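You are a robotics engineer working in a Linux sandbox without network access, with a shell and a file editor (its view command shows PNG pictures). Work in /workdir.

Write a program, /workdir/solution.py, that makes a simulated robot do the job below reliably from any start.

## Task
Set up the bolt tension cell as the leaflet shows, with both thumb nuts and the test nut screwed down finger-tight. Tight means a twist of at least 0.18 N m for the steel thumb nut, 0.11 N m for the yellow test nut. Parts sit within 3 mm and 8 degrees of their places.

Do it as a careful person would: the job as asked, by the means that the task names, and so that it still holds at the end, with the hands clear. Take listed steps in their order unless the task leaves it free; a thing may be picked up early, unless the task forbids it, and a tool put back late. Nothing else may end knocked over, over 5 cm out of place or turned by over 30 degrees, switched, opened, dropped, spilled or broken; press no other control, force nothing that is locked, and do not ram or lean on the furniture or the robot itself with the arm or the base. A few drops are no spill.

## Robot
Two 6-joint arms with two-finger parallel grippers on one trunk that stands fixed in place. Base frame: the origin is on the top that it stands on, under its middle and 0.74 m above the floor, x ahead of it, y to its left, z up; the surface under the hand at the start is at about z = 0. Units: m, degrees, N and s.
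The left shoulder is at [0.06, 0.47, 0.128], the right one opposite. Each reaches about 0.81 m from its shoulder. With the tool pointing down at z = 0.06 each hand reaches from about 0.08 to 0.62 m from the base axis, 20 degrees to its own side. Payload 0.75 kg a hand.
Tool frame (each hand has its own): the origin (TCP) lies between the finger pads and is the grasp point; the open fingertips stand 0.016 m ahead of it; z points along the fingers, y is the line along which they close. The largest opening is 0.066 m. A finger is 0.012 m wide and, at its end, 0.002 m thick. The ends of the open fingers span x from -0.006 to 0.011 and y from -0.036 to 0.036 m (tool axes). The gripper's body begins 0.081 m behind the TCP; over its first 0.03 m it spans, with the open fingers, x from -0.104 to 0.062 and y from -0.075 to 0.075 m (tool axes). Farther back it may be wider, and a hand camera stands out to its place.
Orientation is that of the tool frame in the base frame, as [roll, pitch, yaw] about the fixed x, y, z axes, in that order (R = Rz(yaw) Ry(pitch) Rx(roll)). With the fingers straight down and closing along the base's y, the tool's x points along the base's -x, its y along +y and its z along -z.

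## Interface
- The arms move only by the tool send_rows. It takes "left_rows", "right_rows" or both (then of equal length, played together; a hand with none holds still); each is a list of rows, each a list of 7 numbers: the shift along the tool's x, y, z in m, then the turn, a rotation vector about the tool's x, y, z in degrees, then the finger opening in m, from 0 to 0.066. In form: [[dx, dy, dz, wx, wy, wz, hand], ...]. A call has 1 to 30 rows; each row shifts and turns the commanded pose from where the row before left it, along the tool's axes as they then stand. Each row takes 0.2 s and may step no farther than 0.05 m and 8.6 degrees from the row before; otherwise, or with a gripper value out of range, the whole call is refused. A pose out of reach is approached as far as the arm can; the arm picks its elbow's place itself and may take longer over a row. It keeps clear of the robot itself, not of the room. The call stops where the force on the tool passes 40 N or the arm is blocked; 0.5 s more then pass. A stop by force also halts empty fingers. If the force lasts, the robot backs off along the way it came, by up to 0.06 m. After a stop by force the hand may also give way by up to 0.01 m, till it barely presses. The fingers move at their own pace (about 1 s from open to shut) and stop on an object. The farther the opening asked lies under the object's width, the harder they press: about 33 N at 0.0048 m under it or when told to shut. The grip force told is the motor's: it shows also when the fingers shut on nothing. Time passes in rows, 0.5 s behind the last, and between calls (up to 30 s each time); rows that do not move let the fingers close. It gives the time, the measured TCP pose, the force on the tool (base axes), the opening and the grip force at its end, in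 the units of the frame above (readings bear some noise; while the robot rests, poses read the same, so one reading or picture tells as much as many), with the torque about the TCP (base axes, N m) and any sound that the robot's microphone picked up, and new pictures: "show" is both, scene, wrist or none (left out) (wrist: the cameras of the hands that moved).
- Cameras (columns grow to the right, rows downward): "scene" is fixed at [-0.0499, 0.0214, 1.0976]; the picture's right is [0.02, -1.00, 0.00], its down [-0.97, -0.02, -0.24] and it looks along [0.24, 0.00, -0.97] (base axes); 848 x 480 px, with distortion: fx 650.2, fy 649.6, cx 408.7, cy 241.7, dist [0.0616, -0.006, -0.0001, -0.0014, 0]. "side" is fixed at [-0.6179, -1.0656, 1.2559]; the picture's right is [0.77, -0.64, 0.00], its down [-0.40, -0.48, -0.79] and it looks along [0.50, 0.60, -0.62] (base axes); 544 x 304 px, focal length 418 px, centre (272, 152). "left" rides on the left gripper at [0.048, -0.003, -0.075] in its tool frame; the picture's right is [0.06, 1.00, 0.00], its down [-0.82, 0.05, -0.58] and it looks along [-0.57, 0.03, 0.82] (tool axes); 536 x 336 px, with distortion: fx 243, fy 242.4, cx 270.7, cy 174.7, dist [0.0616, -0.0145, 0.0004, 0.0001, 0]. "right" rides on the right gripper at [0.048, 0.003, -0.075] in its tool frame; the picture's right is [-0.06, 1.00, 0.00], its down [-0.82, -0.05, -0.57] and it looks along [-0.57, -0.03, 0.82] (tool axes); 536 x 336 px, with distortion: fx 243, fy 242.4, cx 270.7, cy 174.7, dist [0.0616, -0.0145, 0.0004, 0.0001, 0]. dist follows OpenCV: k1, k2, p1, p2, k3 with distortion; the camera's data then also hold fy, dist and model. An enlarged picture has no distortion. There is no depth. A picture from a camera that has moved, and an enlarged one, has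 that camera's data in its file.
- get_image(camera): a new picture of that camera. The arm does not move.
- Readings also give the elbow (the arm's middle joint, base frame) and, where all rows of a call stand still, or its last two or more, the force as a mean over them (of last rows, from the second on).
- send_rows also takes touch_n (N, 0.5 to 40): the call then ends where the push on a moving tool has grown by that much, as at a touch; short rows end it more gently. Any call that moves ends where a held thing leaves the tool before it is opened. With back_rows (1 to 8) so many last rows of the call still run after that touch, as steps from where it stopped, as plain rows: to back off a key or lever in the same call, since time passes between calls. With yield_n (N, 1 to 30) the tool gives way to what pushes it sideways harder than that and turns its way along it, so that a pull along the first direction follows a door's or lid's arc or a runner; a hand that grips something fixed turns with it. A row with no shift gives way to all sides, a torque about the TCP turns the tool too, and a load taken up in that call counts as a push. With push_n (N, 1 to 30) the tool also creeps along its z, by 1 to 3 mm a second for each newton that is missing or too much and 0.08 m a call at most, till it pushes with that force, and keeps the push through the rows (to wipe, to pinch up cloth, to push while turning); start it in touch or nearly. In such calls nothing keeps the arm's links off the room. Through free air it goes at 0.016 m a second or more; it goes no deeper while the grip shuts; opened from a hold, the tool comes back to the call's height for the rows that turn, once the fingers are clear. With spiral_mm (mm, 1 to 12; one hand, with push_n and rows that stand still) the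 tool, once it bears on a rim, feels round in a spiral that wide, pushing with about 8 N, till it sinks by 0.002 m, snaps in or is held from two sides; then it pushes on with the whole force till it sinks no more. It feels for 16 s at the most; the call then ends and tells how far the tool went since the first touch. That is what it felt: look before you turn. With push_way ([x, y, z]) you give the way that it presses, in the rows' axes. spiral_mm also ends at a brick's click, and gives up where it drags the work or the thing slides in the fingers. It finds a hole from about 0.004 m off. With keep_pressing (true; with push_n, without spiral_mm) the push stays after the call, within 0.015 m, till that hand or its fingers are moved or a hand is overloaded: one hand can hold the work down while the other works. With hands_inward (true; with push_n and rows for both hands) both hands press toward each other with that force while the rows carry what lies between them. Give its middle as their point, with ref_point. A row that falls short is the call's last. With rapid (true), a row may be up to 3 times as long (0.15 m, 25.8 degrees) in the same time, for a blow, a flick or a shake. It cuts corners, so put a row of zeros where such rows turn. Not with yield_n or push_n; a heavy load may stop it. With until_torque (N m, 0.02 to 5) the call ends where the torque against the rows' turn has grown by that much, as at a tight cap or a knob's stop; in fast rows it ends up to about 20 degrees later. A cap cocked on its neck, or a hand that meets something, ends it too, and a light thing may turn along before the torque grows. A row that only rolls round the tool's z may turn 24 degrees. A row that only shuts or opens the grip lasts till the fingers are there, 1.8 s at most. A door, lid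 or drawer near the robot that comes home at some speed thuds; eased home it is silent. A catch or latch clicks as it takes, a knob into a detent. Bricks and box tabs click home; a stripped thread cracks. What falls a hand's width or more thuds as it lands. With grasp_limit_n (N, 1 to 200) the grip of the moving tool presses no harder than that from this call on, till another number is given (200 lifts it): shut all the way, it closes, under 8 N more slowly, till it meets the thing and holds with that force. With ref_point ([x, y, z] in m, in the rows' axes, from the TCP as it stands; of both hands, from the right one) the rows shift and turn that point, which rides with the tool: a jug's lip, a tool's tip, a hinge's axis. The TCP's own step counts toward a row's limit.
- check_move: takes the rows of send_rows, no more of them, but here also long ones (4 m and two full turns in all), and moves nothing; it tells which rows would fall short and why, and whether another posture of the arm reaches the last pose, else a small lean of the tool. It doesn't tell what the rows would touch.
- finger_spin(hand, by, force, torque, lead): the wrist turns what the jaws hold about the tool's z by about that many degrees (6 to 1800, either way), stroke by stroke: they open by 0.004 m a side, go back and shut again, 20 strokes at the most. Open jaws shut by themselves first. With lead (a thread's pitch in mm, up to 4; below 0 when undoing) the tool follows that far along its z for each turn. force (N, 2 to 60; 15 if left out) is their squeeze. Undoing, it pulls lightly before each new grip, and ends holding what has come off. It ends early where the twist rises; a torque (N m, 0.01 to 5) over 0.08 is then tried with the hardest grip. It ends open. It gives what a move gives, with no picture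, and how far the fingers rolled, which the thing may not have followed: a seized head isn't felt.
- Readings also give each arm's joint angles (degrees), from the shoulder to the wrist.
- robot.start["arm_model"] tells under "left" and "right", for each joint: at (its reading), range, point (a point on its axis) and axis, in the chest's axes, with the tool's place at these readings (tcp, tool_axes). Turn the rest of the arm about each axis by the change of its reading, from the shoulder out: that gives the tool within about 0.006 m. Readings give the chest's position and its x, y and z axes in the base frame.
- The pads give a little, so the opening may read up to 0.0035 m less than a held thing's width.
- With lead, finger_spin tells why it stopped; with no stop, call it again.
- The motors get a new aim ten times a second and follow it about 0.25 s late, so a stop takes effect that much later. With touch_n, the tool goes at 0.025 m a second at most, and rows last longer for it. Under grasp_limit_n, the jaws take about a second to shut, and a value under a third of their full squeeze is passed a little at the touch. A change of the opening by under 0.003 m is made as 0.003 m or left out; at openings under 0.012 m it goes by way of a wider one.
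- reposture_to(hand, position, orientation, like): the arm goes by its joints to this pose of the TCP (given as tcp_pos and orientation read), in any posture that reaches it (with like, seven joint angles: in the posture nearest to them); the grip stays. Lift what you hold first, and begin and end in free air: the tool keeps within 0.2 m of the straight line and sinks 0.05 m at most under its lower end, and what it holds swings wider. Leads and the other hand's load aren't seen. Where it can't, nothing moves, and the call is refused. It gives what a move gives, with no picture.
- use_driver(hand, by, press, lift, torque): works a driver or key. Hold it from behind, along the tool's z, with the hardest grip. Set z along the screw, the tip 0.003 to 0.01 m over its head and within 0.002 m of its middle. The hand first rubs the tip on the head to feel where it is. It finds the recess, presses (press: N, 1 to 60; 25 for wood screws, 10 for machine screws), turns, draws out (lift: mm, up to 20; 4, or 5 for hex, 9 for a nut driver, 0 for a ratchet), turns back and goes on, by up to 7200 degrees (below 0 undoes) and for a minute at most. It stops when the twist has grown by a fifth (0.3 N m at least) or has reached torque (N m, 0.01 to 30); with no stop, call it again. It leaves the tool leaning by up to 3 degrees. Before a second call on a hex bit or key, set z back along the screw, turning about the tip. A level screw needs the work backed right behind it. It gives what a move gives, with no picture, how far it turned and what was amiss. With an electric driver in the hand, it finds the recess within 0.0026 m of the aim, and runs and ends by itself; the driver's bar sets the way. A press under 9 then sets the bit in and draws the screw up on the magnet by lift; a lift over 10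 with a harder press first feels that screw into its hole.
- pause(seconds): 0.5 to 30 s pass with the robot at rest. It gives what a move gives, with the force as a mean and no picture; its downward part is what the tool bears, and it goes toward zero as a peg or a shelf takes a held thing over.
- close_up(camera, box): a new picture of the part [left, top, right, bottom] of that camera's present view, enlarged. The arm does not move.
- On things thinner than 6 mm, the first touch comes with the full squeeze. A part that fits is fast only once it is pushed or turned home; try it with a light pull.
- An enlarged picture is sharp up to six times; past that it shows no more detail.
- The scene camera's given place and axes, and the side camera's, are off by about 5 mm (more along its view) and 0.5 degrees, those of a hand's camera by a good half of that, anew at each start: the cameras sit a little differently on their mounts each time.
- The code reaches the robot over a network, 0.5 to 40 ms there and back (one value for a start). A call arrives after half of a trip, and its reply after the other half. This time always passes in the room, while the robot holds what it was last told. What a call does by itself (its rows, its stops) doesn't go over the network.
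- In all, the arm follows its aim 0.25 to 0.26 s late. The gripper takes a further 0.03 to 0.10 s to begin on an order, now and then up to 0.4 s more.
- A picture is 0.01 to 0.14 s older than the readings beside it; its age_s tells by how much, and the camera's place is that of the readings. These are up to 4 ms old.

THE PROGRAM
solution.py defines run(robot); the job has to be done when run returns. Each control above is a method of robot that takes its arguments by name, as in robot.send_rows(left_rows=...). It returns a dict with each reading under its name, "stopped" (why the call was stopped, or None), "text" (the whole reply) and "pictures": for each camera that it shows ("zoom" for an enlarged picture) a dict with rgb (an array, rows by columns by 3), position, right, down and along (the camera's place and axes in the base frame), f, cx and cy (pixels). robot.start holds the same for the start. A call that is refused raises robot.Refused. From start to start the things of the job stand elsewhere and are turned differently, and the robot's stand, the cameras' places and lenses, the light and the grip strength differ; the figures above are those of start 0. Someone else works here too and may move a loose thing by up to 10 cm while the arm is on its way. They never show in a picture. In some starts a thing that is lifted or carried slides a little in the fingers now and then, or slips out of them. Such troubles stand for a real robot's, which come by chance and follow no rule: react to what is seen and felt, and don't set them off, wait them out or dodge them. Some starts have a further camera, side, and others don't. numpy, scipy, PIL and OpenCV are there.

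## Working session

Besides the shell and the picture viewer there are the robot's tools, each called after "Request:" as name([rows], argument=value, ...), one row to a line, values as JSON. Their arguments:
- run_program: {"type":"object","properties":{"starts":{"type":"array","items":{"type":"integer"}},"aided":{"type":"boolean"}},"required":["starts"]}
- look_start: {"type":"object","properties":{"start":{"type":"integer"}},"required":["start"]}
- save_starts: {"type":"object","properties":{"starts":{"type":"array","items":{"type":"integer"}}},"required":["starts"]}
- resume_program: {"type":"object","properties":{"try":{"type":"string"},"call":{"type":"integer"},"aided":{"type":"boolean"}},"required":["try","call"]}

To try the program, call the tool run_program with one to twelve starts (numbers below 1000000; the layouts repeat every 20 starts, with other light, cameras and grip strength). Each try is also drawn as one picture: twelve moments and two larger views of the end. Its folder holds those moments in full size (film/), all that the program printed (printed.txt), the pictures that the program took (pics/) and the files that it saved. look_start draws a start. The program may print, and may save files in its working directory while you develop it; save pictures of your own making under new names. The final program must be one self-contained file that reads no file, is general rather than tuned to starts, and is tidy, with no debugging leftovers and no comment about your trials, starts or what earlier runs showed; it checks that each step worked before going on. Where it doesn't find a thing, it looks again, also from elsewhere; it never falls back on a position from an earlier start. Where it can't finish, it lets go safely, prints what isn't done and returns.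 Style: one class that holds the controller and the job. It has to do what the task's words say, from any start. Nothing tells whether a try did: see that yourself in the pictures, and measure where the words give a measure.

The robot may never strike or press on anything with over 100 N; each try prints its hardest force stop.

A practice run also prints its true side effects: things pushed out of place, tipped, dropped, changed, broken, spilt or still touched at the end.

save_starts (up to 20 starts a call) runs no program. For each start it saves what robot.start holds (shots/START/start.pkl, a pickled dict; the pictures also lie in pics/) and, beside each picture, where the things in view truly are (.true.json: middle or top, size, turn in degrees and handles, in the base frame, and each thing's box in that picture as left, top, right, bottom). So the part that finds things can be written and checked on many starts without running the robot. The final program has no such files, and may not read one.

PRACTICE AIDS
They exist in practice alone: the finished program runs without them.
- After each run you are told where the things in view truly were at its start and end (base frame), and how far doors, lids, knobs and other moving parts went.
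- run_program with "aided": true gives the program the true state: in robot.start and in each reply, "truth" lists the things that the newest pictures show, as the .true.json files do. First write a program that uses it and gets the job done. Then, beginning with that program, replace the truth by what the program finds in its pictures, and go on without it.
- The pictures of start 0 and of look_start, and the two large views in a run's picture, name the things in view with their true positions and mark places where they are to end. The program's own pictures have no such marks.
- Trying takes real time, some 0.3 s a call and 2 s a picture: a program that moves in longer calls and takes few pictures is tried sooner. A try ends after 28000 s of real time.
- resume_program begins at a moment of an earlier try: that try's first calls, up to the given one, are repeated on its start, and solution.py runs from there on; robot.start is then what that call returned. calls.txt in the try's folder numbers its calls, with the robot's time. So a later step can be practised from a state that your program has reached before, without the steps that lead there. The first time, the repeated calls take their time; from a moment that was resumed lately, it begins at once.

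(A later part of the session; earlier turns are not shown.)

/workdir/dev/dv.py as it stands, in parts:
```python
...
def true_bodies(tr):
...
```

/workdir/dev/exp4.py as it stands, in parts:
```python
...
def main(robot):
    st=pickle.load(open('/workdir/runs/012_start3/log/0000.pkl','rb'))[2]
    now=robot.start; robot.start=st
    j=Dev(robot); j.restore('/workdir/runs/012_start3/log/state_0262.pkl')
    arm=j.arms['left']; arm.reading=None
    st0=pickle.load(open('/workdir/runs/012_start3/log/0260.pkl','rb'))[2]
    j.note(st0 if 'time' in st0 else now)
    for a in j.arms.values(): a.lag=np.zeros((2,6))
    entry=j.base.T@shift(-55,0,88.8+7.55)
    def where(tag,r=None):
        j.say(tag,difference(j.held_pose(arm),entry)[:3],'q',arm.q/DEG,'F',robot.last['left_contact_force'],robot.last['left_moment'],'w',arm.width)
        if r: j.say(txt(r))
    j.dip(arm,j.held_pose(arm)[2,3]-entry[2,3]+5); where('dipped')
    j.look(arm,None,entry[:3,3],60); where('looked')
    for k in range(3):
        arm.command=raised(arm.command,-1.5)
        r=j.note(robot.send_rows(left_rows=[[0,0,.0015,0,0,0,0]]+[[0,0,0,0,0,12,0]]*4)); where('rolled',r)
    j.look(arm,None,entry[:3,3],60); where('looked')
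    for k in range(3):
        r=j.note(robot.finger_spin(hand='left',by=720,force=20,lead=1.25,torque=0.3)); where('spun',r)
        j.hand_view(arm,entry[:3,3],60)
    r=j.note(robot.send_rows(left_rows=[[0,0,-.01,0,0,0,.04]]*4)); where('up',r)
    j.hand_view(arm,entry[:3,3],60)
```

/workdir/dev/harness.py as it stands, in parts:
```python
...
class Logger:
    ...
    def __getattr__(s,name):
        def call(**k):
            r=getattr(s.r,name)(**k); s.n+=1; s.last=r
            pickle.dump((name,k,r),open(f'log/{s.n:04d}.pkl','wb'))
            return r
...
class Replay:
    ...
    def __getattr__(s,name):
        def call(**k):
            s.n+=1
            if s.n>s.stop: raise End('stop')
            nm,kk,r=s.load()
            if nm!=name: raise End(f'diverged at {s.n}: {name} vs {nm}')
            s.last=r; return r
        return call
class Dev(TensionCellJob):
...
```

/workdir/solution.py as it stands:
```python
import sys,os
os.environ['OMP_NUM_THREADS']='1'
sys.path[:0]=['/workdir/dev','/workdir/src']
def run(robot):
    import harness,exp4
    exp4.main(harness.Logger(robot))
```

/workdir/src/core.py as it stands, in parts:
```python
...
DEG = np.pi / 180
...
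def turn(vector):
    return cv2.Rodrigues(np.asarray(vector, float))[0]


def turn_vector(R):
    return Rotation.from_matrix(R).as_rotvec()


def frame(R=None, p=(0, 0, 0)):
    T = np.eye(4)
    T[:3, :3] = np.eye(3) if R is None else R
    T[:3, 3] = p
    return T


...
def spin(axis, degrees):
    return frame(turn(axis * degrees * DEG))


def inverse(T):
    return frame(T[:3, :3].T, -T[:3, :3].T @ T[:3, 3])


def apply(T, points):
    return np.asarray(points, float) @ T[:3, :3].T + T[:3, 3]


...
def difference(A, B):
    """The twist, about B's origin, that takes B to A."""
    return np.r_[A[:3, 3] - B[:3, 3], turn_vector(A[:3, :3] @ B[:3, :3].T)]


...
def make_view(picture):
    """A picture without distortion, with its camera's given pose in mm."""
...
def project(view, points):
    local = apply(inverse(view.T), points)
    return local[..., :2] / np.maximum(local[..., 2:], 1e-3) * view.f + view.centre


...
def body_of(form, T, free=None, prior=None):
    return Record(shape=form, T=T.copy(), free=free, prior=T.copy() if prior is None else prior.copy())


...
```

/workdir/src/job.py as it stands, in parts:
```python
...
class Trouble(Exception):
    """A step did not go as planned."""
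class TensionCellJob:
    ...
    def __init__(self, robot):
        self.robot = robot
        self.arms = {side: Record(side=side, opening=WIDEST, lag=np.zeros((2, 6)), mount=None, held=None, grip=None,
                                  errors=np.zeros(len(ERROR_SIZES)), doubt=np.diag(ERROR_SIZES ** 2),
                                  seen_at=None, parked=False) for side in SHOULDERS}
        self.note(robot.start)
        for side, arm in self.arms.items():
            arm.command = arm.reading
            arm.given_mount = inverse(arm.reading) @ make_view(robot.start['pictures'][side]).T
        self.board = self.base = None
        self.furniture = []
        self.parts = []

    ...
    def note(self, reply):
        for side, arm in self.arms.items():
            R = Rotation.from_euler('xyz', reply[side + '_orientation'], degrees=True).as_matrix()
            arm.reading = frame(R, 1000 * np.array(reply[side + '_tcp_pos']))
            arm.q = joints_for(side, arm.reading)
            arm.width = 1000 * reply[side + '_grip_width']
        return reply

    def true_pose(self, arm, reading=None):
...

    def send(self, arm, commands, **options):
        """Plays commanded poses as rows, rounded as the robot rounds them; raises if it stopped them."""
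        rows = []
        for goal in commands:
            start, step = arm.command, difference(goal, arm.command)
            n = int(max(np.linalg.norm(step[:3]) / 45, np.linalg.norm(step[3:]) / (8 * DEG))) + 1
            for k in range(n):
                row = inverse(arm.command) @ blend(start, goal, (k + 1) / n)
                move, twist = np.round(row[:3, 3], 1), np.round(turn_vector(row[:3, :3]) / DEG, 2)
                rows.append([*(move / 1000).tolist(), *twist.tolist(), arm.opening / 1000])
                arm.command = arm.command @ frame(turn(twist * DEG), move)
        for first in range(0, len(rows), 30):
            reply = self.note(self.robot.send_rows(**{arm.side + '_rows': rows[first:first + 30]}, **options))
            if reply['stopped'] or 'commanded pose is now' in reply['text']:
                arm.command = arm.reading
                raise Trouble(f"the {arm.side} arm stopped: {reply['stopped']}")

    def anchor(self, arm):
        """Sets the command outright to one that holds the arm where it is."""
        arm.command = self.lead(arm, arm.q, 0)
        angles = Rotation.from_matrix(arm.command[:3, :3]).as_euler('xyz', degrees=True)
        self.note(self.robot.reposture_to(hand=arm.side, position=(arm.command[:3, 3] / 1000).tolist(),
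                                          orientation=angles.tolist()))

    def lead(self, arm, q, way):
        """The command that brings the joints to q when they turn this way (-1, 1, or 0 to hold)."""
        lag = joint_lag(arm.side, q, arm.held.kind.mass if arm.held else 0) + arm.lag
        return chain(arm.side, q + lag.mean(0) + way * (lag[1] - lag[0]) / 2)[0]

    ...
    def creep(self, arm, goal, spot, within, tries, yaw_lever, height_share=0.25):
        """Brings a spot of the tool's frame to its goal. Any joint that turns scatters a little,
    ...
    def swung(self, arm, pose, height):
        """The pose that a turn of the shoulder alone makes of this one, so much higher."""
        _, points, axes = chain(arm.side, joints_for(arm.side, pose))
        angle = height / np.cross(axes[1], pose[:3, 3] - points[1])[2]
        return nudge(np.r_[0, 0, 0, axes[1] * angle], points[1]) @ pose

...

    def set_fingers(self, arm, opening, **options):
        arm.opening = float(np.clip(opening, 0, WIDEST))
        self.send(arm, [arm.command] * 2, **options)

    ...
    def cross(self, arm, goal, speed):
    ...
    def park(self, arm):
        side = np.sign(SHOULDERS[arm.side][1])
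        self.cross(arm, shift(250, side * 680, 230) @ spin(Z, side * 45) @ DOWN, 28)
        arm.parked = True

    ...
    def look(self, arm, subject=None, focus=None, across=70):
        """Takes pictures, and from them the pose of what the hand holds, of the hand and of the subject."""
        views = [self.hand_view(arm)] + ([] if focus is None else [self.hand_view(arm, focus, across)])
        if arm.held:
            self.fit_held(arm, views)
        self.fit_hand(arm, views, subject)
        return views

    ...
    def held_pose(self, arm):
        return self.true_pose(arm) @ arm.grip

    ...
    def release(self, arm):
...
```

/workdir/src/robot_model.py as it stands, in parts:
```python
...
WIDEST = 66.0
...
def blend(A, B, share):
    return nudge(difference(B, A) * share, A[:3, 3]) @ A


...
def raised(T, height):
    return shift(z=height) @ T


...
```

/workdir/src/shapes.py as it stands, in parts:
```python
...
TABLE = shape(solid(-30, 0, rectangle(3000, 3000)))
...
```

Request:
resume_program(try="012_start3", call=262, aided=true)

```text
start 3: the program crashed; ended at 417 s after 3 calls; force stops 0; side effects: cell knob0 is still touched; picture: runs/013_start3/film.png
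truly, at the start (base frame, m): bolt head holder middle [0.193, -0.027, 0.024], turned 88.0 degrees; yellow test bolt middle [0.42, 0.163, 0.046], turned -161.0 degrees; load cell ring middle [0.365, 0.286, 0.023], turned 18.0 degrees; cell spacer sleeve middle [0.232, 0.029, 0.031], turned -40.0 degrees; cell spacer sleeve middle [0.224, -0.384, 0.031], turned -50.0 degrees; bearing plate middle [0.365, -0.235, 0.025], turned -90.0 degrees; brass bolt bush middle [0.342, 0.349, 0.024], turned 26.0 degrees; hardened washer middle [0.27, -0.185, 0.023], turned -90.0 degrees; steel thumb nut middle [0.295, 0.362, 0.02], turned 126.0 degrees; steel thumb nut middle [0.259, -0.327, 0.02], turned -42.0 degrees; yellow test nut middle [0.415, -0.266, 0.017], turned -95.0 degrees; tension cell base middle [0.31, -0.035, 0.05], turned -90.0 degrees; tension cell work board middle [0.31, -0.035, 0.013], turned -90.0 degrees; tension cell leaflet middle [0.545, -0.035, 0.133], turned -90.0 degrees
truly, at the end (base frame, m): bolt head holder middle [0.311, -0.035, 0.036], turned 90.0 degrees; yellow test bolt middle [0.311, -0.036, 0.074], turned 150.0 degrees; load cell ring middle [0.311, -0.036, 0.059], turned -15.0 degrees; cell spacer sleeve middle [0.31, 0.02, 0.053], turned -30.0 degrees; cell spacer sleeve middle [0.31, -0.09, 0.053], turned -15.0 degrees; bearing plate middle [0.31, -0.036, 0.076], turned -90.0 degrees; brass bolt bush middle [0.342, 0.349, 0.024], turned 26.0 degrees; hardened washer middle [0.27, -0.185, 0.023], turned -90.0 degrees; steel thumb nut middle [0.31, 0.02, 0.095], turned 90.0 degrees; steel thumb nut middle [0.259, -0.327, 0.02], turned -42.0 degrees; yellow test nut middle [0.415, -0.266, 0.017], turned -95.0 degrees; tension cell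 base middle [0.31, -0.035, 0.05], turned -90.0 degrees; tension cell work board middle [0.31, -0.035, 0.013], turned -90.0 degrees; tension cell leaflet middle [0.545, -0.035, 0.133], turned -90.0 degrees; orange cloth middle [0.279, -0.532, 0.022], its own corners [[0.346, -0.505, 0.017], [0.326, -0.617, 0.022], [0.333, -0.561, 0.052], [0.242, -0.446, 0.001]], 22% lying open
Traceback (most recent call last):
  File "solution.py", line 6, in run
    exp4.main(harness.Logger(robot))
    ~~~~~~~~~^^^^^^^^^^^^^^^^^^^^^^^
  File "/workdir/dev/exp4.py", line 17, in main
    j.look(arm,None,entry[:3,3],60); where('looked')
                                     ~~~~~^^^^^^^^^^
  File "/workdir/dev/exp4.py", line 14, in where
    j.say(tag,difference(j.held_pose(arm),entry)[:3],'q',arm.q/DEG,'F',robot.last['left_contact_force'],robot.last['left_moment'],'w',arm.width)
                                                                       ~~~~~~~~~~^^^^^^^^^^^^^^^^^^^^^^
KeyError: 'left_contact_force'
```

```bash
cd /workdir && python3 - <<'EOF'
s=open('dev/harness.py').read()
s=s.replace("s.n+=1; s.last=r\n            pickle","s.n+=1\n            if 'time' in r: s.last=r\n            pickle").replace("            s.last=r; return r","            if 'time' in r: s.last=r\n            return r")
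open('dev/harness.py','w').write(s)
EOF
cat runs/013_start3/say.txt
```

```text
[1] dipped [-0.5   0.4  -1.41] q [-59.38  33.66  62.26  -3.92  84.37   0.1 ] F [-3.3, 4.5, 5.5] [-0.03, -0.03, 0.03] w 24.6
[3]   held [  0.76 587.  ] [ 0.   -0.01  0.01 -0.24  0.35  0.  ] [0.04 0.05 0.1  0.17 0.21 2.  ]
[3]   look left 0.84 1790 [ 0.29 -0.32  0.31  0.06  0.01  0.11] [0.07 0.06 0.06 0.04 0.04 0.03]
```

Request:
resume_program(try="012_start3", call=262, aided=true)

```text
start 3: the program ran to its end; ended at 489 s after 16 calls; force stops 0; side effects: none; picture: runs/014_start3/film.png
truly, at the start (base frame, m): bolt head holder middle [0.193, -0.027, 0.024], turned 88.0 degrees; yellow test bolt middle [0.42, 0.163, 0.046], turned -161.0 degrees; load cell ring middle [0.365, 0.286, 0.023], turned 18.0 degrees; cell spacer sleeve middle [0.232, 0.029, 0.031], turned -40.0 degrees; cell spacer sleeve middle [0.224, -0.384, 0.031], turned -50.0 degrees; bearing plate middle [0.365, -0.235, 0.025], turned -90.0 degrees; brass bolt bush middle [0.342, 0.349, 0.024], turned 26.0 degrees; hardened washer middle [0.27, -0.185, 0.023], turned -90.0 degrees; steel thumb nut middle [0.295, 0.362, 0.02], turned 126.0 degrees; steel thumb nut middle [0.259, -0.327, 0.02], turned -42.0 degrees; yellow test nut middle [0.415, -0.266, 0.017], turned -95.0 degrees; tension cell base middle [0.31, -0.035, 0.05], turned -90.0 degrees; tension cell work board middle [0.31, -0.035, 0.013], turned -90.0 degrees; tension cell leaflet middle [0.545, -0.035, 0.133], turned -90.0 degrees
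truly, at the end (base frame, m): bolt head holder middle [0.311, -0.035, 0.036], turned 90.0 degrees; yellow test bolt middle [0.311, -0.035, 0.074], turned 150.0 degrees; load cell ring middle [0.312, -0.036, 0.059], turned -15.0 degrees; cell spacer sleeve middle [0.31, 0.021, 0.053], turned -30.0 degrees; cell spacer sleeve middle [0.311, -0.089, 0.053], turned -15.0 degrees; bearing plate middle [0.31, -0.035, 0.076], turned -90.0 degrees; brass bolt bush middle [0.342, 0.349, 0.024], turned 26.0 degrees; hardened washer middle [0.27, -0.185, 0.023], turned -90.0 degrees; steel thumb nut middle [0.31, 0.02, 0.095], turned -164.0 degrees; steel thumb nut middle [0.259, -0.327, 0.02], turned -42.0 degrees; yellow test nut middle [0.415, -0.266, 0.017], turned -95.0 degrees; tension cell base middle [0.31, -0.035, 0.05], turned -90.0 degrees; tension cell work board middle [0.31, -0.035, 0.013], turned -90.0 degrees; tension cell leaflet middle [0.545, -0.035, 0.133], turned -90.0 degrees; orange cloth middle [0.279, -0.532, 0.022], its own corners [[0.346, -0.505, 0.017], [0.326, -0.617, 0.022], [0.333, -0.561, 0.052], [0.242, -0.446, 0.001]], 22% lying open
```

```bash
cd /workdir && cat runs/014_start3/say.txt
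```

```text
[1] dipped [-0.29  0.13 -1.4 ] q [-59.42  33.84  61.96  -3.82  84.6    0.14] F [-3.8, 6.0, 3.1] [-0.18, -0.18, -0.05] w 24.6
[3]   held [  0.77 585.  ] [ 0.02 -0.02  0.   -0.18  0.29 -0.  ] [0.04 0.05 0.1  0.18 0.21 2.  ]
[3]   look left 0.84 1781 [ 0.12 -0.09  0.33  0.07  0.02  0.2 ] [0.07 0.06 0.06 0.04 0.04 0.03]
[3] looked [-0.19  0.05 -1.04] q [-59.42  33.84  61.96  -3.82  84.6    0.14] F [-3.8, 6.0, 3.1] [-0.18, -0.18, -0.05] w 24.6
[4] rolled [-0.37 -0.13 -1.26] q [-59.44  33.94  61.82  -3.89  84.76  47.7 ] F [-1.8, 2.5, 8.4] [0.09, -0.18, 0.01] w 24.6
[4] time: 419.5 | left_tcp_pos: [0.3095, 0.0209, 0.114] | left_orientation: [-177.0, 2.5, 73.3] | left_contact_force: [-1.8, 2.5, 8.4] | left_moment: [0.09, -0.18, 0.01] | left_grip_width: 0.0246 | left_grip_force: 33.3 | left_joint angles: [59.4, 33.9, 0.0, 61.9, 3.9, 84.7, -47.7] | left joints allow a turn about the tool's z of: [120.0, -220.0]
[5] rolled [-0.59  0.18 -1.36] q [-59.45  33.74  62.18  -3.89  84.54  95.54] F [-2.6, 3.3, 10.0] [0.07, -0.1, 0.05] w 24.6
[5] time: 421.1 | left_tcp_pos: [0.3091, 0.0214, 0.1139] | left_orientation: [-179.9, 3.9, 25.4] | left_contact_force: [-2.6, 3.3, 10.0] | left_moment: [0.07, -0.1, 0.05] | left_grip_width: 0.0246 | left_grip_force: 33.7 | left_joint angles: [59.4, 33.7, 0.0, 62.3, 3.9, 84.4, -95.6] | left joints allow a turn about the tool's z of: [80.0, -270.0]
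[6] rolled [-0.61  0.45 -1.66] q [-59.43  33.68  62.35  -3.88  84.47 143.6 ] F [-1.9, 4.2, 11.8] [0.21, 0.01, 0.01] w 24.6
[6] time: 422.6 | left_tcp_pos: [0.3091, 0.0219, 0.1136] | left_orientation: [177.2, 2.7, -22.7] | left_contact_force: [-1.9, 4.2, 11.8] | left_moment: [0.21, 0.01, 0.01] | left_grip_width: 0.0246 | left_grip_force: 33.0 | left_joint angles: [59.5, 33.7, 0.0, 62.4, 3.8, 84.3, -143.6] | left joints allow a turn about the tool's z of: [30.0, -320.0]
[8]   held [  0.68 584.  ] [-0.07 -0.    0.01  0.53  1.33 -0.03] [0.06 0.04 0.11 0.24 0.18 2.  ]
[8]   look left 0.8 1260 [ 0.16 -0.31 -0.45 -0.   -0.46  0.  ] [0.07 0.11 0.1  0.07 0.04 0.04]
[8] looked [-0.29  0.05 -2.07] q [-59.43  33.68  62.35  -3.88  84.47 143.6 ] F [-1.9, 4.2, 11.8] [0.21, 0.01, 0.01] w 24.6
[9] spun [1.97 0.14 9.55] q [-59.48  34.15  59.3   -3.2   87.52  98.5 ] F [-0.9, 1.3, -1.5] [-0.09, -0.04, 0.02] w 0.0
[9] time: 483.8 | left_tcp_pos: [0.3113, 0.0218, 0.1251] | left_orientation: [-179.5, 3.3, 22.2] | left_contact_force: [-0.9, 1.3, -1.5] | left_mean force: [-1.32, 2.37, -1.03] | left_moment: [-0.09, -0.04, 0.02] | left_grip_width: 0.0 | left_grip_force: 25.7 | left_joint angles: [59.5, 34.1, 0.0, 59.4, 3.1, 87.4, -98.5] | fingers rolled: 111.0 | strokes: 3 | stopped: the grip shut on nothing
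[11] spun [1.86 0.04 9.75] q [-59.49  34.16  59.26  -3.2   87.56  98.48] F [-0.3, 1.2, -0.8] [-0.09, -0.02, 0.01] w 0.0
[11] time: 485.9 | left_tcp_pos: [0.3112, 0.0217, 0.1253] | left_orientation: [-179.5, 3.3, 22.2] | left_contact_force: [-0.3, 1.2, -0.8] | left_mean force: [-0.8, 1.69, -0.68] | left_moment: [-0.09, -0.02, 0.01] | left_grip_width: 0.0 | left_grip_force: 26.4 | left_joint angles: [59.5, 34.1, 0.0, 59.4, 3.1, 87.4, -98.5] | fingers rolled: 0.0 | strokes: 0 | stopped: the jaws are shut, and hold nothing
[13] spun [ 1.76 -0.07  9.85] q [-59.51  34.17  59.22  -3.2   87.58  98.47] F [-0.5, 1.2, -0.1] [-0.07, -0.01, 0.0] w 0.0
[13] time: 488.0 | left_tcp_pos: [0.3111, 0.0216, 0.1254] | left_orientation: [-179.5, 3.3, 22.2] | left_contact_force: [-0.5, 1.2, -0.1] | left_mean force: [-0.72, 1.39, -0.57] | left_moment: [-0.07, -0.01, 0.0] | left_grip_width: 0.0 | left_grip_force: 25.6 | left_joint angles: [59.5, 34.1, 0.0, 59.4, 3.1, 87.4, -98.5] | fingers rolled: 0.0 | strokes: 0 | stopped: the jaws are shut, and hold nothing
[15] up [ 1.71  0.44 46.09] q [-59.36  34.15  52.35  -3.38  94.62  98.52] F [-2.6, 3.3, -2.2] [-0.07, -0.09, -0.04] w 40.0
[15] time: 489.4 | left_tcp_pos: [0.3114, 0.0225, 0.1616] | left_orientation: [-179.4, 3.5, 21.9] | left_contact_force: [-2.6, 3.3, -2.2] | left_moment: [-0.07, -0.09, -0.04] | left_grip_width: 0.04 | left_grip_force: 0.1 | left_joint angles: [59.4, 34.1, 0.0, 52.5, 3.3, 94.5, -98.5] | left joints allow a turn about the tool's z of: [70.0, -270.0]
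```

```bash
cd /workdir && python3 - <<'EOF'
s=open('dev/exp4.py').read()
a=s.index("    j.dip(arm")
s=s[:a]+'''    def roll(deg,step,press,**opt):
        n=int(np.ceil(abs(deg)/step)); rows=[]
        base=j.lead(arm,arm.q,np.array([0,1,0,0,0,0])*(press>0))
        j.send(arm,[raised(base,-press)])
        rows=[[0,0,0,0,0,round(deg/n,2),arm.opening/1000]]*n
        r=j.note(robot.send_rows(left_rows=rows,**opt))
        arm.command=arm.reading if 'commanded pose is now' in r['text'] else arm.command@spin(Z,n*round(deg/n,2))
        return r
    roll(-160-arm.q[5]/DEG,24,0); where('back')
    j.look(arm,None,entry[:3,3],60); where('looked')
    hover=frame(j.held_pose(arm)[:3,:3],entry[:3,3]); hover[:3,:3]=turn(np.cross(hover[:3,2],Z))@hover[:3,:3]
    j.creep(arm,j.swung(arm,hover@inverse(arm.grip),3.5),apply(arm.grip,[0,0,-7.5]),.6,4,3)
    j.dip(arm,j.held_pose(arm)[2,3]-entry[2,3]+4); where('dipped')
    for k in range(10):
        r=roll(160-arm.q[5]/DEG,12,3 if k<2 else 1,until_torque=0.15); where('turned',r if r['stopped'] else None)
        if r['stopped']: break
        j.send(arm,[j.lead(arm,arm.q,0)]); j.set_fingers(arm,38); where('opened')
        roll(-160-arm.q[5]/DEG,24,0); where('back')
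        j.set_fingers(arm,0); where('closed')
    for k in range(8):
        r=j.note(robot.send_rows(left_rows=[[0,0,0,0,0,1.5,0]]+[[0,0,0,0,0,0,0]]*2)); where('more',r if k==0 else None)
    arm.command=arm.command@spin(Z,12)
    j.send(arm,[j.lead(arm,arm.q,0)]); j.set_fingers(arm,38); where('opened')
    j.release(arm)
'''
open('dev/exp4.py','w').write(s)
EOF
```

```text
(no output)
```

Request:
resume_program(try="012_start3", call=262, aided=true)

```text
start 3: the program ran to its end; ended at 525 s after 68 calls; force stops 0; side effects: none; picture: runs/015_start3/film.png
truly, at the start (base frame, m): bolt head holder middle [0.193, -0.027, 0.024], turned 88.0 degrees; yellow test bolt middle [0.42, 0.163, 0.046], turned -161.0 degrees; load cell ring middle [0.365, 0.286, 0.023], turned 18.0 degrees; cell spacer sleeve middle [0.232, 0.029, 0.031], turned -40.0 degrees; cell spacer sleeve middle [0.224, -0.384, 0.031], turned -50.0 degrees; bearing plate middle [0.365, -0.235, 0.025], turned -90.0 degrees; brass bolt bush middle [0.342, 0.349, 0.024], turned 26.0 degrees; hardened washer middle [0.27, -0.185, 0.023], turned -90.0 degrees; steel thumb nut middle [0.295, 0.362, 0.02], turned 126.0 degrees; steel thumb nut middle [0.259, -0.327, 0.02], turned -42.0 degrees; yellow test nut middle [0.415, -0.266, 0.017], turned -95.0 degrees; tension cell base middle [0.31, -0.035, 0.05], turned -90.0 degrees; tension cell work board middle [0.31, -0.035, 0.013], turned -90.0 degrees; tension cell leaflet middle [0.545, -0.035, 0.133], turned -90.0 degrees
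truly, at the end (base frame, m): bolt head holder middle [0.311, -0.036, 0.036], turned 90.0 degrees; yellow test bolt middle [0.311, -0.036, 0.074], turned 150.0 degrees; load cell ring middle [0.312, -0.036, 0.059], turned -15.0 degrees; cell spacer sleeve middle [0.31, 0.02, 0.053], turned -30.0 degrees; cell spacer sleeve middle [0.31, -0.09, 0.053], turned -15.0 degrees; bearing plate middle [0.31, -0.036, 0.076], turned -90.0 degrees; brass bolt bush middle [0.342, 0.349, 0.024], turned 26.0 degrees; hardened washer middle [0.27, -0.185, 0.023], turned -90.0 degrees; steel thumb nut middle [0.311, 0.02, 0.089], turned 116.0 degrees; steel thumb nut middle [0.259, -0.327, 0.02], turned -42.0 degrees; yellow test nut middle [0.415, -0.266, 0.017], turned -95.0 degrees; tension cell base middle [0.31, -0.035, 0.05], turned -90.0 degrees; tension cell work board middle [0.31, -0.035, 0.013], turned -90.0 degrees; tension cell leaflet middle [0.545, -0.035, 0.133], turned -90.0 degrees; orange cloth middle [0.279, -0.532, 0.022], its own corners [[0.346, -0.505, 0.017], [0.326, -0.617, 0.022], [0.333, -0.561, 0.052], [0.242, -0.446, 0.001]], 22% lying open
```

```bash
cd /workdir && sed 's/  */ /g' runs/015_start3/say.txt | grep -v creep
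```

```text
[2] back [-0.21 0.38 5.42] q [ -59.32 33.01 62.08 -3.91 84.76 -159.42] F [0.4, -1.2, -0.8] [0.03, -0.04, -0.03] w 24.6
[4] held [ 0.74 608. ] [-0.07 0.02 0.32 -0.12 0.27 -0. ] [0.03 0.06 0.1 0.16 0.22 2. ]
[4] look left 0.85 956 [-0.2 -0.87 -0.25 -0.08 -0.53 0.02] [0.09 0.08 0.07 0.04 0.05 0.04]
[4] looked [-0.07 -0.65 5.23] q [ -59.32 33.01 62.08 -3.91 84.76 -159.42] F [0.4, -1.2, -0.8] [0.03, -0.04, -0.03] w 24.6
[9] dipped [-0.7 0.01 -1.51] q [ -59.36 33.72 62.15 -3.9 84.82 -160.97] F [-1.1, 1.1, 8.6] [0.18, -0.13, 0.02] w 24.6
[11] turned [-0.9 -0.36 -3.1 ] q [-59.47 33.72 62.45 -3.78 84.43 159.26] F [-2.9, 3.1, 3.0] [0.06, -0.16, 0.04] w 24.6
[13] opened [-0.81 -0.36 -2.99] q [-59.46 33.74 62.4 -3.78 84.47 159.47] F [0.7, -1.0, -0.8] [0.04, 0.05, 0.0] w 37.5
[15] back [-0.76 -0.93 -2.6 ] q [ -59.46 33.7 62.39 -3.8 84.33 -159.74] F [2.2, -1.8, 1.1] [0.07, 0.08, -0.01] w 37.5
[16] closed [-0.33 -0.61 -2.57] q [ -59.46 33.73 62.33 -3.68 84.42 -159.86] F [0.4, -0.4, -0.5] [0.03, 0.04, 0.03] w 24.6
[18] turned [-0.34 -0.83 -4.07] q [-59.5 33.6 62.85 -3.64 83.8 159.65] F [-2.4, 2.9, 6.6] [0.13, 0.0, 0.05] w 24.6
[20] opened [-0.84 0.25 -5.66] q [-59.5 33.57 63.21 -3.62 83.7 159.76] F [2.7, -4.5, 1.1] [0.08, 0.05, -0.01] w 37.5
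[22] back [-1.08 0.53 -5.25] q [ -59.51 33.48 63.27 -3.58 83.72 -159.28] F [-1.8, 3.2, -2.7] [-0.06, -0.03, -0.01] w 37.5
[23] closed [-0.56 0.51 -4.73] q [ -59.5 33.46 63.2 -3.49 83.73 -159.98] F [-2.6, 4.5, -0.7] [-0.1, -0.26, -0.07] w 24.2
[25] turned [-1.31 -0. -6.25] q [-59.63 33.71 63.06 -3.46 83.85 159.52] F [-2.4, 4.8, 3.8] [0.07, -0.18, 0.05] w 24.400000000000002
[27] opened [-1.11 0.09 -5.95] q [-59.6 33.71 63.01 -3.46 83.91 159.54] F [-0.5, 0.6, -0.8] [-0.06, 0.0, 0.01] w 38.4
[29] back [-1.29 -0.48 -5.57] q [ -59.58 33.68 63. -3.58 83.81 -159.26] F [-0.2, 0.7, -0.4] [-0.02, -0.07, 0.0] w 38.4
[30] closed [-0.24 -0.39 -5.33] q [ -59.55 33.68 62.95 -3.4 83.74 -159.95] F [0.8, -1.9, -0.1] [0.06, 0.07, -0.03] w 24.400000000000002
[32] turned [-0.66 -0.43 -6.62] q [-59.66 33.75 63.07 -3.3 83.65 159.38] F [-3.2, 5.5, -0.6] [-0.1, -0.24, 0.05] w 24.400000000000002
[34] opened [-0.28 -1.46 -4.33] q [-59.67 33.95 62.29 -3.3 84.24 159.53] F [-2.1, 4.2, -1.4] [-0.09, -0.03, -0.03] w 38.4
[36] back [-0.75 -1.26 -4.74] q [ -59.68 33.96 62.34 -3.32 84.27 -159.71] F [0.3, 0.0, -1.0] [-0.03, 0.0, 0.03] w 38.4
[37] closed [-0.22 -0.86 -4.61] q [ -59.65 33.9 62.43 -3.23 84.2 -159.89] F [-0.5, 0.0, 0.3] [-0.04, -0.01, 0.01] w 24.400000000000002
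[39] turned [-0.45 -0.89 -6.11] q [-59.72 34. 62.53 -3.14 84.1 159.48] F [-2.7, 6.2, 0.4] [-0.17, -0.14, 0.01] w 24.400000000000002
[41] opened [-0.25 -1. -5.81] q [-59.71 34.04 62.41 -3.14 84.19 159.49] F [-0.9, 2.7, -2.2] [-0.07, -0.01, 0.01] w 38.4
[43] back [-0.52 -1.47 -5.83] q [ -59.7 33.97 62.54 -3.26 83.96 -159.32] F [2.8, -4.1, 1.4] [0.1, 0.05, -0.01] w 38.4
[44] closed [-0.29 -1.25 -5.91] q [ -59.71 33.98 62.53 -3.14 83.98 -159.86] F [2.2, -3.6, -0.3] [0.06, -0.07, -0.07] w 24.400000000000002
[46] turned [ 0.1 -1.06 -7.48] q [-59.76 34.19 62.46 -2.96 84.04 159.23] F [0.4, 1.0, 5.6] [0.13, 0.02, 0.05] w 24.400000000000002
[48] opened [ 0.18 -0.97 -7.5 ] q [-59.71 34.16 62.52 -3.05 83.98 159.39] F [0.9, -1.3, -0.2] [0.04, 0.04, 0.01] w 38.4
[50] back [ 0.04 -0.78 -7.38] q [ -59.73 34.14 62.55 -2.97 84.01 -159.09] F [-0.8, 2.2, -1.6] [-0.11, -0.09, 0.04] w 38.4
[51] closed [-0.19 -0.89 -7.3 ] q [ -59.71 34.13 62.54 -3.07 84.02 -159.77] F [1.1, -1.6, 0.1] [0.05, 0.11, 0.0] w 24.6
[53] turned [-0.25 -1.18 -7.6 ] q [ -59.74 34.13 62.6 -3.05 83.88 -139.46] F [-1.5, 3.3, 0.0] [-0.14, 0.08, -0.11] w 24.400000000000002
[53] time: 509.5 | left_tcp_pos: [0.3096, 0.0212, 0.1081] | left_orientation: [177.3, -1.5, -99.9] | left_contact_force: [-1.5, 3.3, 0.0] | left_moment: [-0.14, 0.08, -0.11] | left_grip_width: 0.0244 | left_grip_force: 32.9 | left_joint angles: [59.7, 34.2, 0.0, 62.6, 3.1, 83.8, 139.4] | left joints allow a turn about the tool's z of: [310.0, -30.0] | stopped in row 3 (left hand): the torque grew by the amount asked; the commanded pose is now the measured one
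[54] more [-0.25 -1.18 -7.6 ] q [ -59.74 34.13 62.6 -3.05 83.88 -139.46] F [0.8, -1.6, 2.7] [0.13, 0.14, 0.15] w 24.400000000000002
[54] time: 510.7 | left_tcp_pos: [0.3096, 0.0212, 0.1081] | left_orientation: [177.3, -1.5, -99.9] | left_contact_force: [0.8, -1.6, 2.7] | left_mean force: [0.85, -1.66, 0.86] | left_moment: [0.13, 0.14, 0.15] | left_grip_width: 0.0244 | left_grip_force: 32.7 | left_joint angles: [59.7, 34.2, 0.0, 62.6, 3.1, 83.8, 139.4] | left joints allow a turn about the tool's z of: [310.0, -30.0]
[55] more [-0.26 -1.18 -7.61] q [ -59.72 34.12 62.61 -3.1 83.86 -138.23] F [0.5, -0.9, 0.9] [0.02, -0.02, 0.14] w 24.400000000000002
[56] more [-0.26 -1.19 -7.6 ] q [ -59.73 34.07 62.69 -3.08 83.77 -136.64] F [1.4, -3.6, 5.2] [0.15, 0.11, 0.18] w 24.400000000000002
[57] more [-0.24 -1.29 -7.59] q [ -59.77 34.08 62.68 -3. 83.76 -135.69] F [2.2, -2.6, 5.1] [0.13, 0.1, 0.19] w 24.400000000000002
[58] more [-0.26 -1.28 -7.6 ] q [ -59.74 34.1 62.65 -3.05 83.79 -133.96] F [2.7, -4.0, 5.9] [0.18, 0.04, 0.22] w 24.400000000000002
[59] more [-0.26 -1.29 -7.6 ] q [ -59.75 34.04 62.75 -3.04 83.68 -132.56] F [-0.3, 0.3, 0.2] [-0.13, -0.01, 0.24] w 24.400000000000002
[60] more [-0.24 -1.29 -7.58] q [ -59.78 34.04 62.75 -2.97 83.68 -131.2 ] F [1.7, -4.1, 7.0] [0.14, 0.06, 0.22] w 24.400000000000002
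[61] more [-0.26 -1.18 -7.59] q [ -59.75 34.03 62.78 -3.03 83.68 -129.76] F [0.9, -2.4, 2.6] [0.13, 0.12, 0.26] w 24.400000000000002
[63] opened [ 0.77 -2.44 -5.38] q [ -59.72 33.86 62.63 -3. 83.44 -130.54] F [1.5, -1.5, -0.7] [-0.03, -0.01, 0.03] w 38.4
[68] look left 0.8 1921 [-0.32 0.04 0.22 -0.19 -0.02 -0.02] [0.08 0.07 0.08 0.03 0.04 0.03]
[68] released thumb nut [-54.71 -0.23 89.11 -0.47 -0.93 -49.76] (0.7412446467018999, 553)
```

```bash
cd /workdir
python3 - <<'EOF'
s=open('src/job.py').read()
a=s.index("    def send(self"); b=s.index("    def anchor(self")
s=s[:a]+'''    def rows_to(self, arm, *commands):
        """Rows through these commanded poses, rounded as the robot rounds them."""
        rows = []
        for goal in commands:
            start, step = arm.command, difference(goal, arm.command)
            n = int(max(np.linalg.norm(step[:3]) / 45, np.linalg.norm(step[3:]) / (8 * DEG))) + 1
            for k in range(n):
                row = inverse(arm.command) @ blend(start, goal, (k + 1) / n)
                rows.append(self.row(arm, row[:3, 3], turn_vector(row[:3, :3]) / DEG))
        return rows

    def rows_rolling(self, arm, degrees, pace):
        n = int(abs(degrees) / pace) + 1
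        return [self.row(arm, np.zeros(3), Z * degrees / n) for _ in range(n)]

    def row(self, arm, move, twist):
        move, twist = np.round(move, 1), np.round(twist, 2)
        arm.command = arm.command @ frame(turn(twist * DEG), move)
        return [*(move / 1000).tolist(), *twist.tolist(), arm.opening / 1000]

    def play(self, arm, rows, **options):
        """Returns whether the torque that was asked for ended the rows; raises at any other stop."""
        for first in range(0, len(rows), 30):
            reply = self.note(self.robot.send_rows(**{arm.side + '_rows': rows[first:first + 30]}, **options))
            if reply['stopped'] or 'commanded pose is now' in reply['text']:
                arm.command = arm.reading
                if 'torque grew' in reply['text']:
                    return True
                raise Trouble(f"the {arm.side} arm stopped: {reply['stopped']}")
        return False

    def send(self, arm, commands):
        self.play(arm, self.rows_to(arm, *commands))

'''+s[b:]
s=s.replace('''    def set_fingers(self, arm, opening, **options):
        arm.opening = float(np.clip(opening, 0, WIDEST))
        self.send(arm, [arm.command] * 2, **options)''','''    def set_fingers(self, arm, opening):
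        arm.opening = float(np.clip(opening, 0, WIDEST))
        self.send(arm, [arm.command] * 2)''')
s=s.replace("        self.furniture = []\n","        self.furniture = [body_of(TABLE, np.eye(4))]\n")
s=s.replace("""            arm.width = 1000 * reply[side + '_grip_width']
""","""            arm.width = 1000 * reply[side + '_grip_width']
            arm.twist = -np.dot(reply[side + '_moment'], R[:, 2])
""")
open('src/job.py','w').write(s)
EOF
cat > dev/exp5.py <<'EOF'
from harness import *
def main(robot):
    j=Dev(robot)
    for a in j.arms.values(): j.anchor(a)
    for a in j.arms.values(): j.park(a)
    whole=make_view(robot.get_image(camera='scene')['pictures']['scene'])
    truth=true_bodies(robot.start['truth'])
    def zoom(p,k):
        half=whole.size/2/k; m=np.clip(project(whole,p),half,whole.size-half)
        robot.close_up(camera='scene',box=np.r_[m-half,m+half].tolist())
    yb=[b for b in truth if b.name=='board'][0].T[1,3]
    for dy in(330,0,-330):
        for x in(200,400): zoom([x,yb+dy,12],3)
    for b in truth:
        if b.name!='board': zoom(b.T[:3,3],6)
EOF
sed -i 's/exp4/exp5/g' solution.py; df -h /workdir | tail -1; du -sh runs; (for i in $(seq 1 12); do sleep 10; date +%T; top -bn1 | sed -n '3,4p;8,11p'; done > tmp/top.txt 2>&1 &)
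```

```text
/dev/vda        252G  3.5G   78G   5% /
2.0G	runs
```

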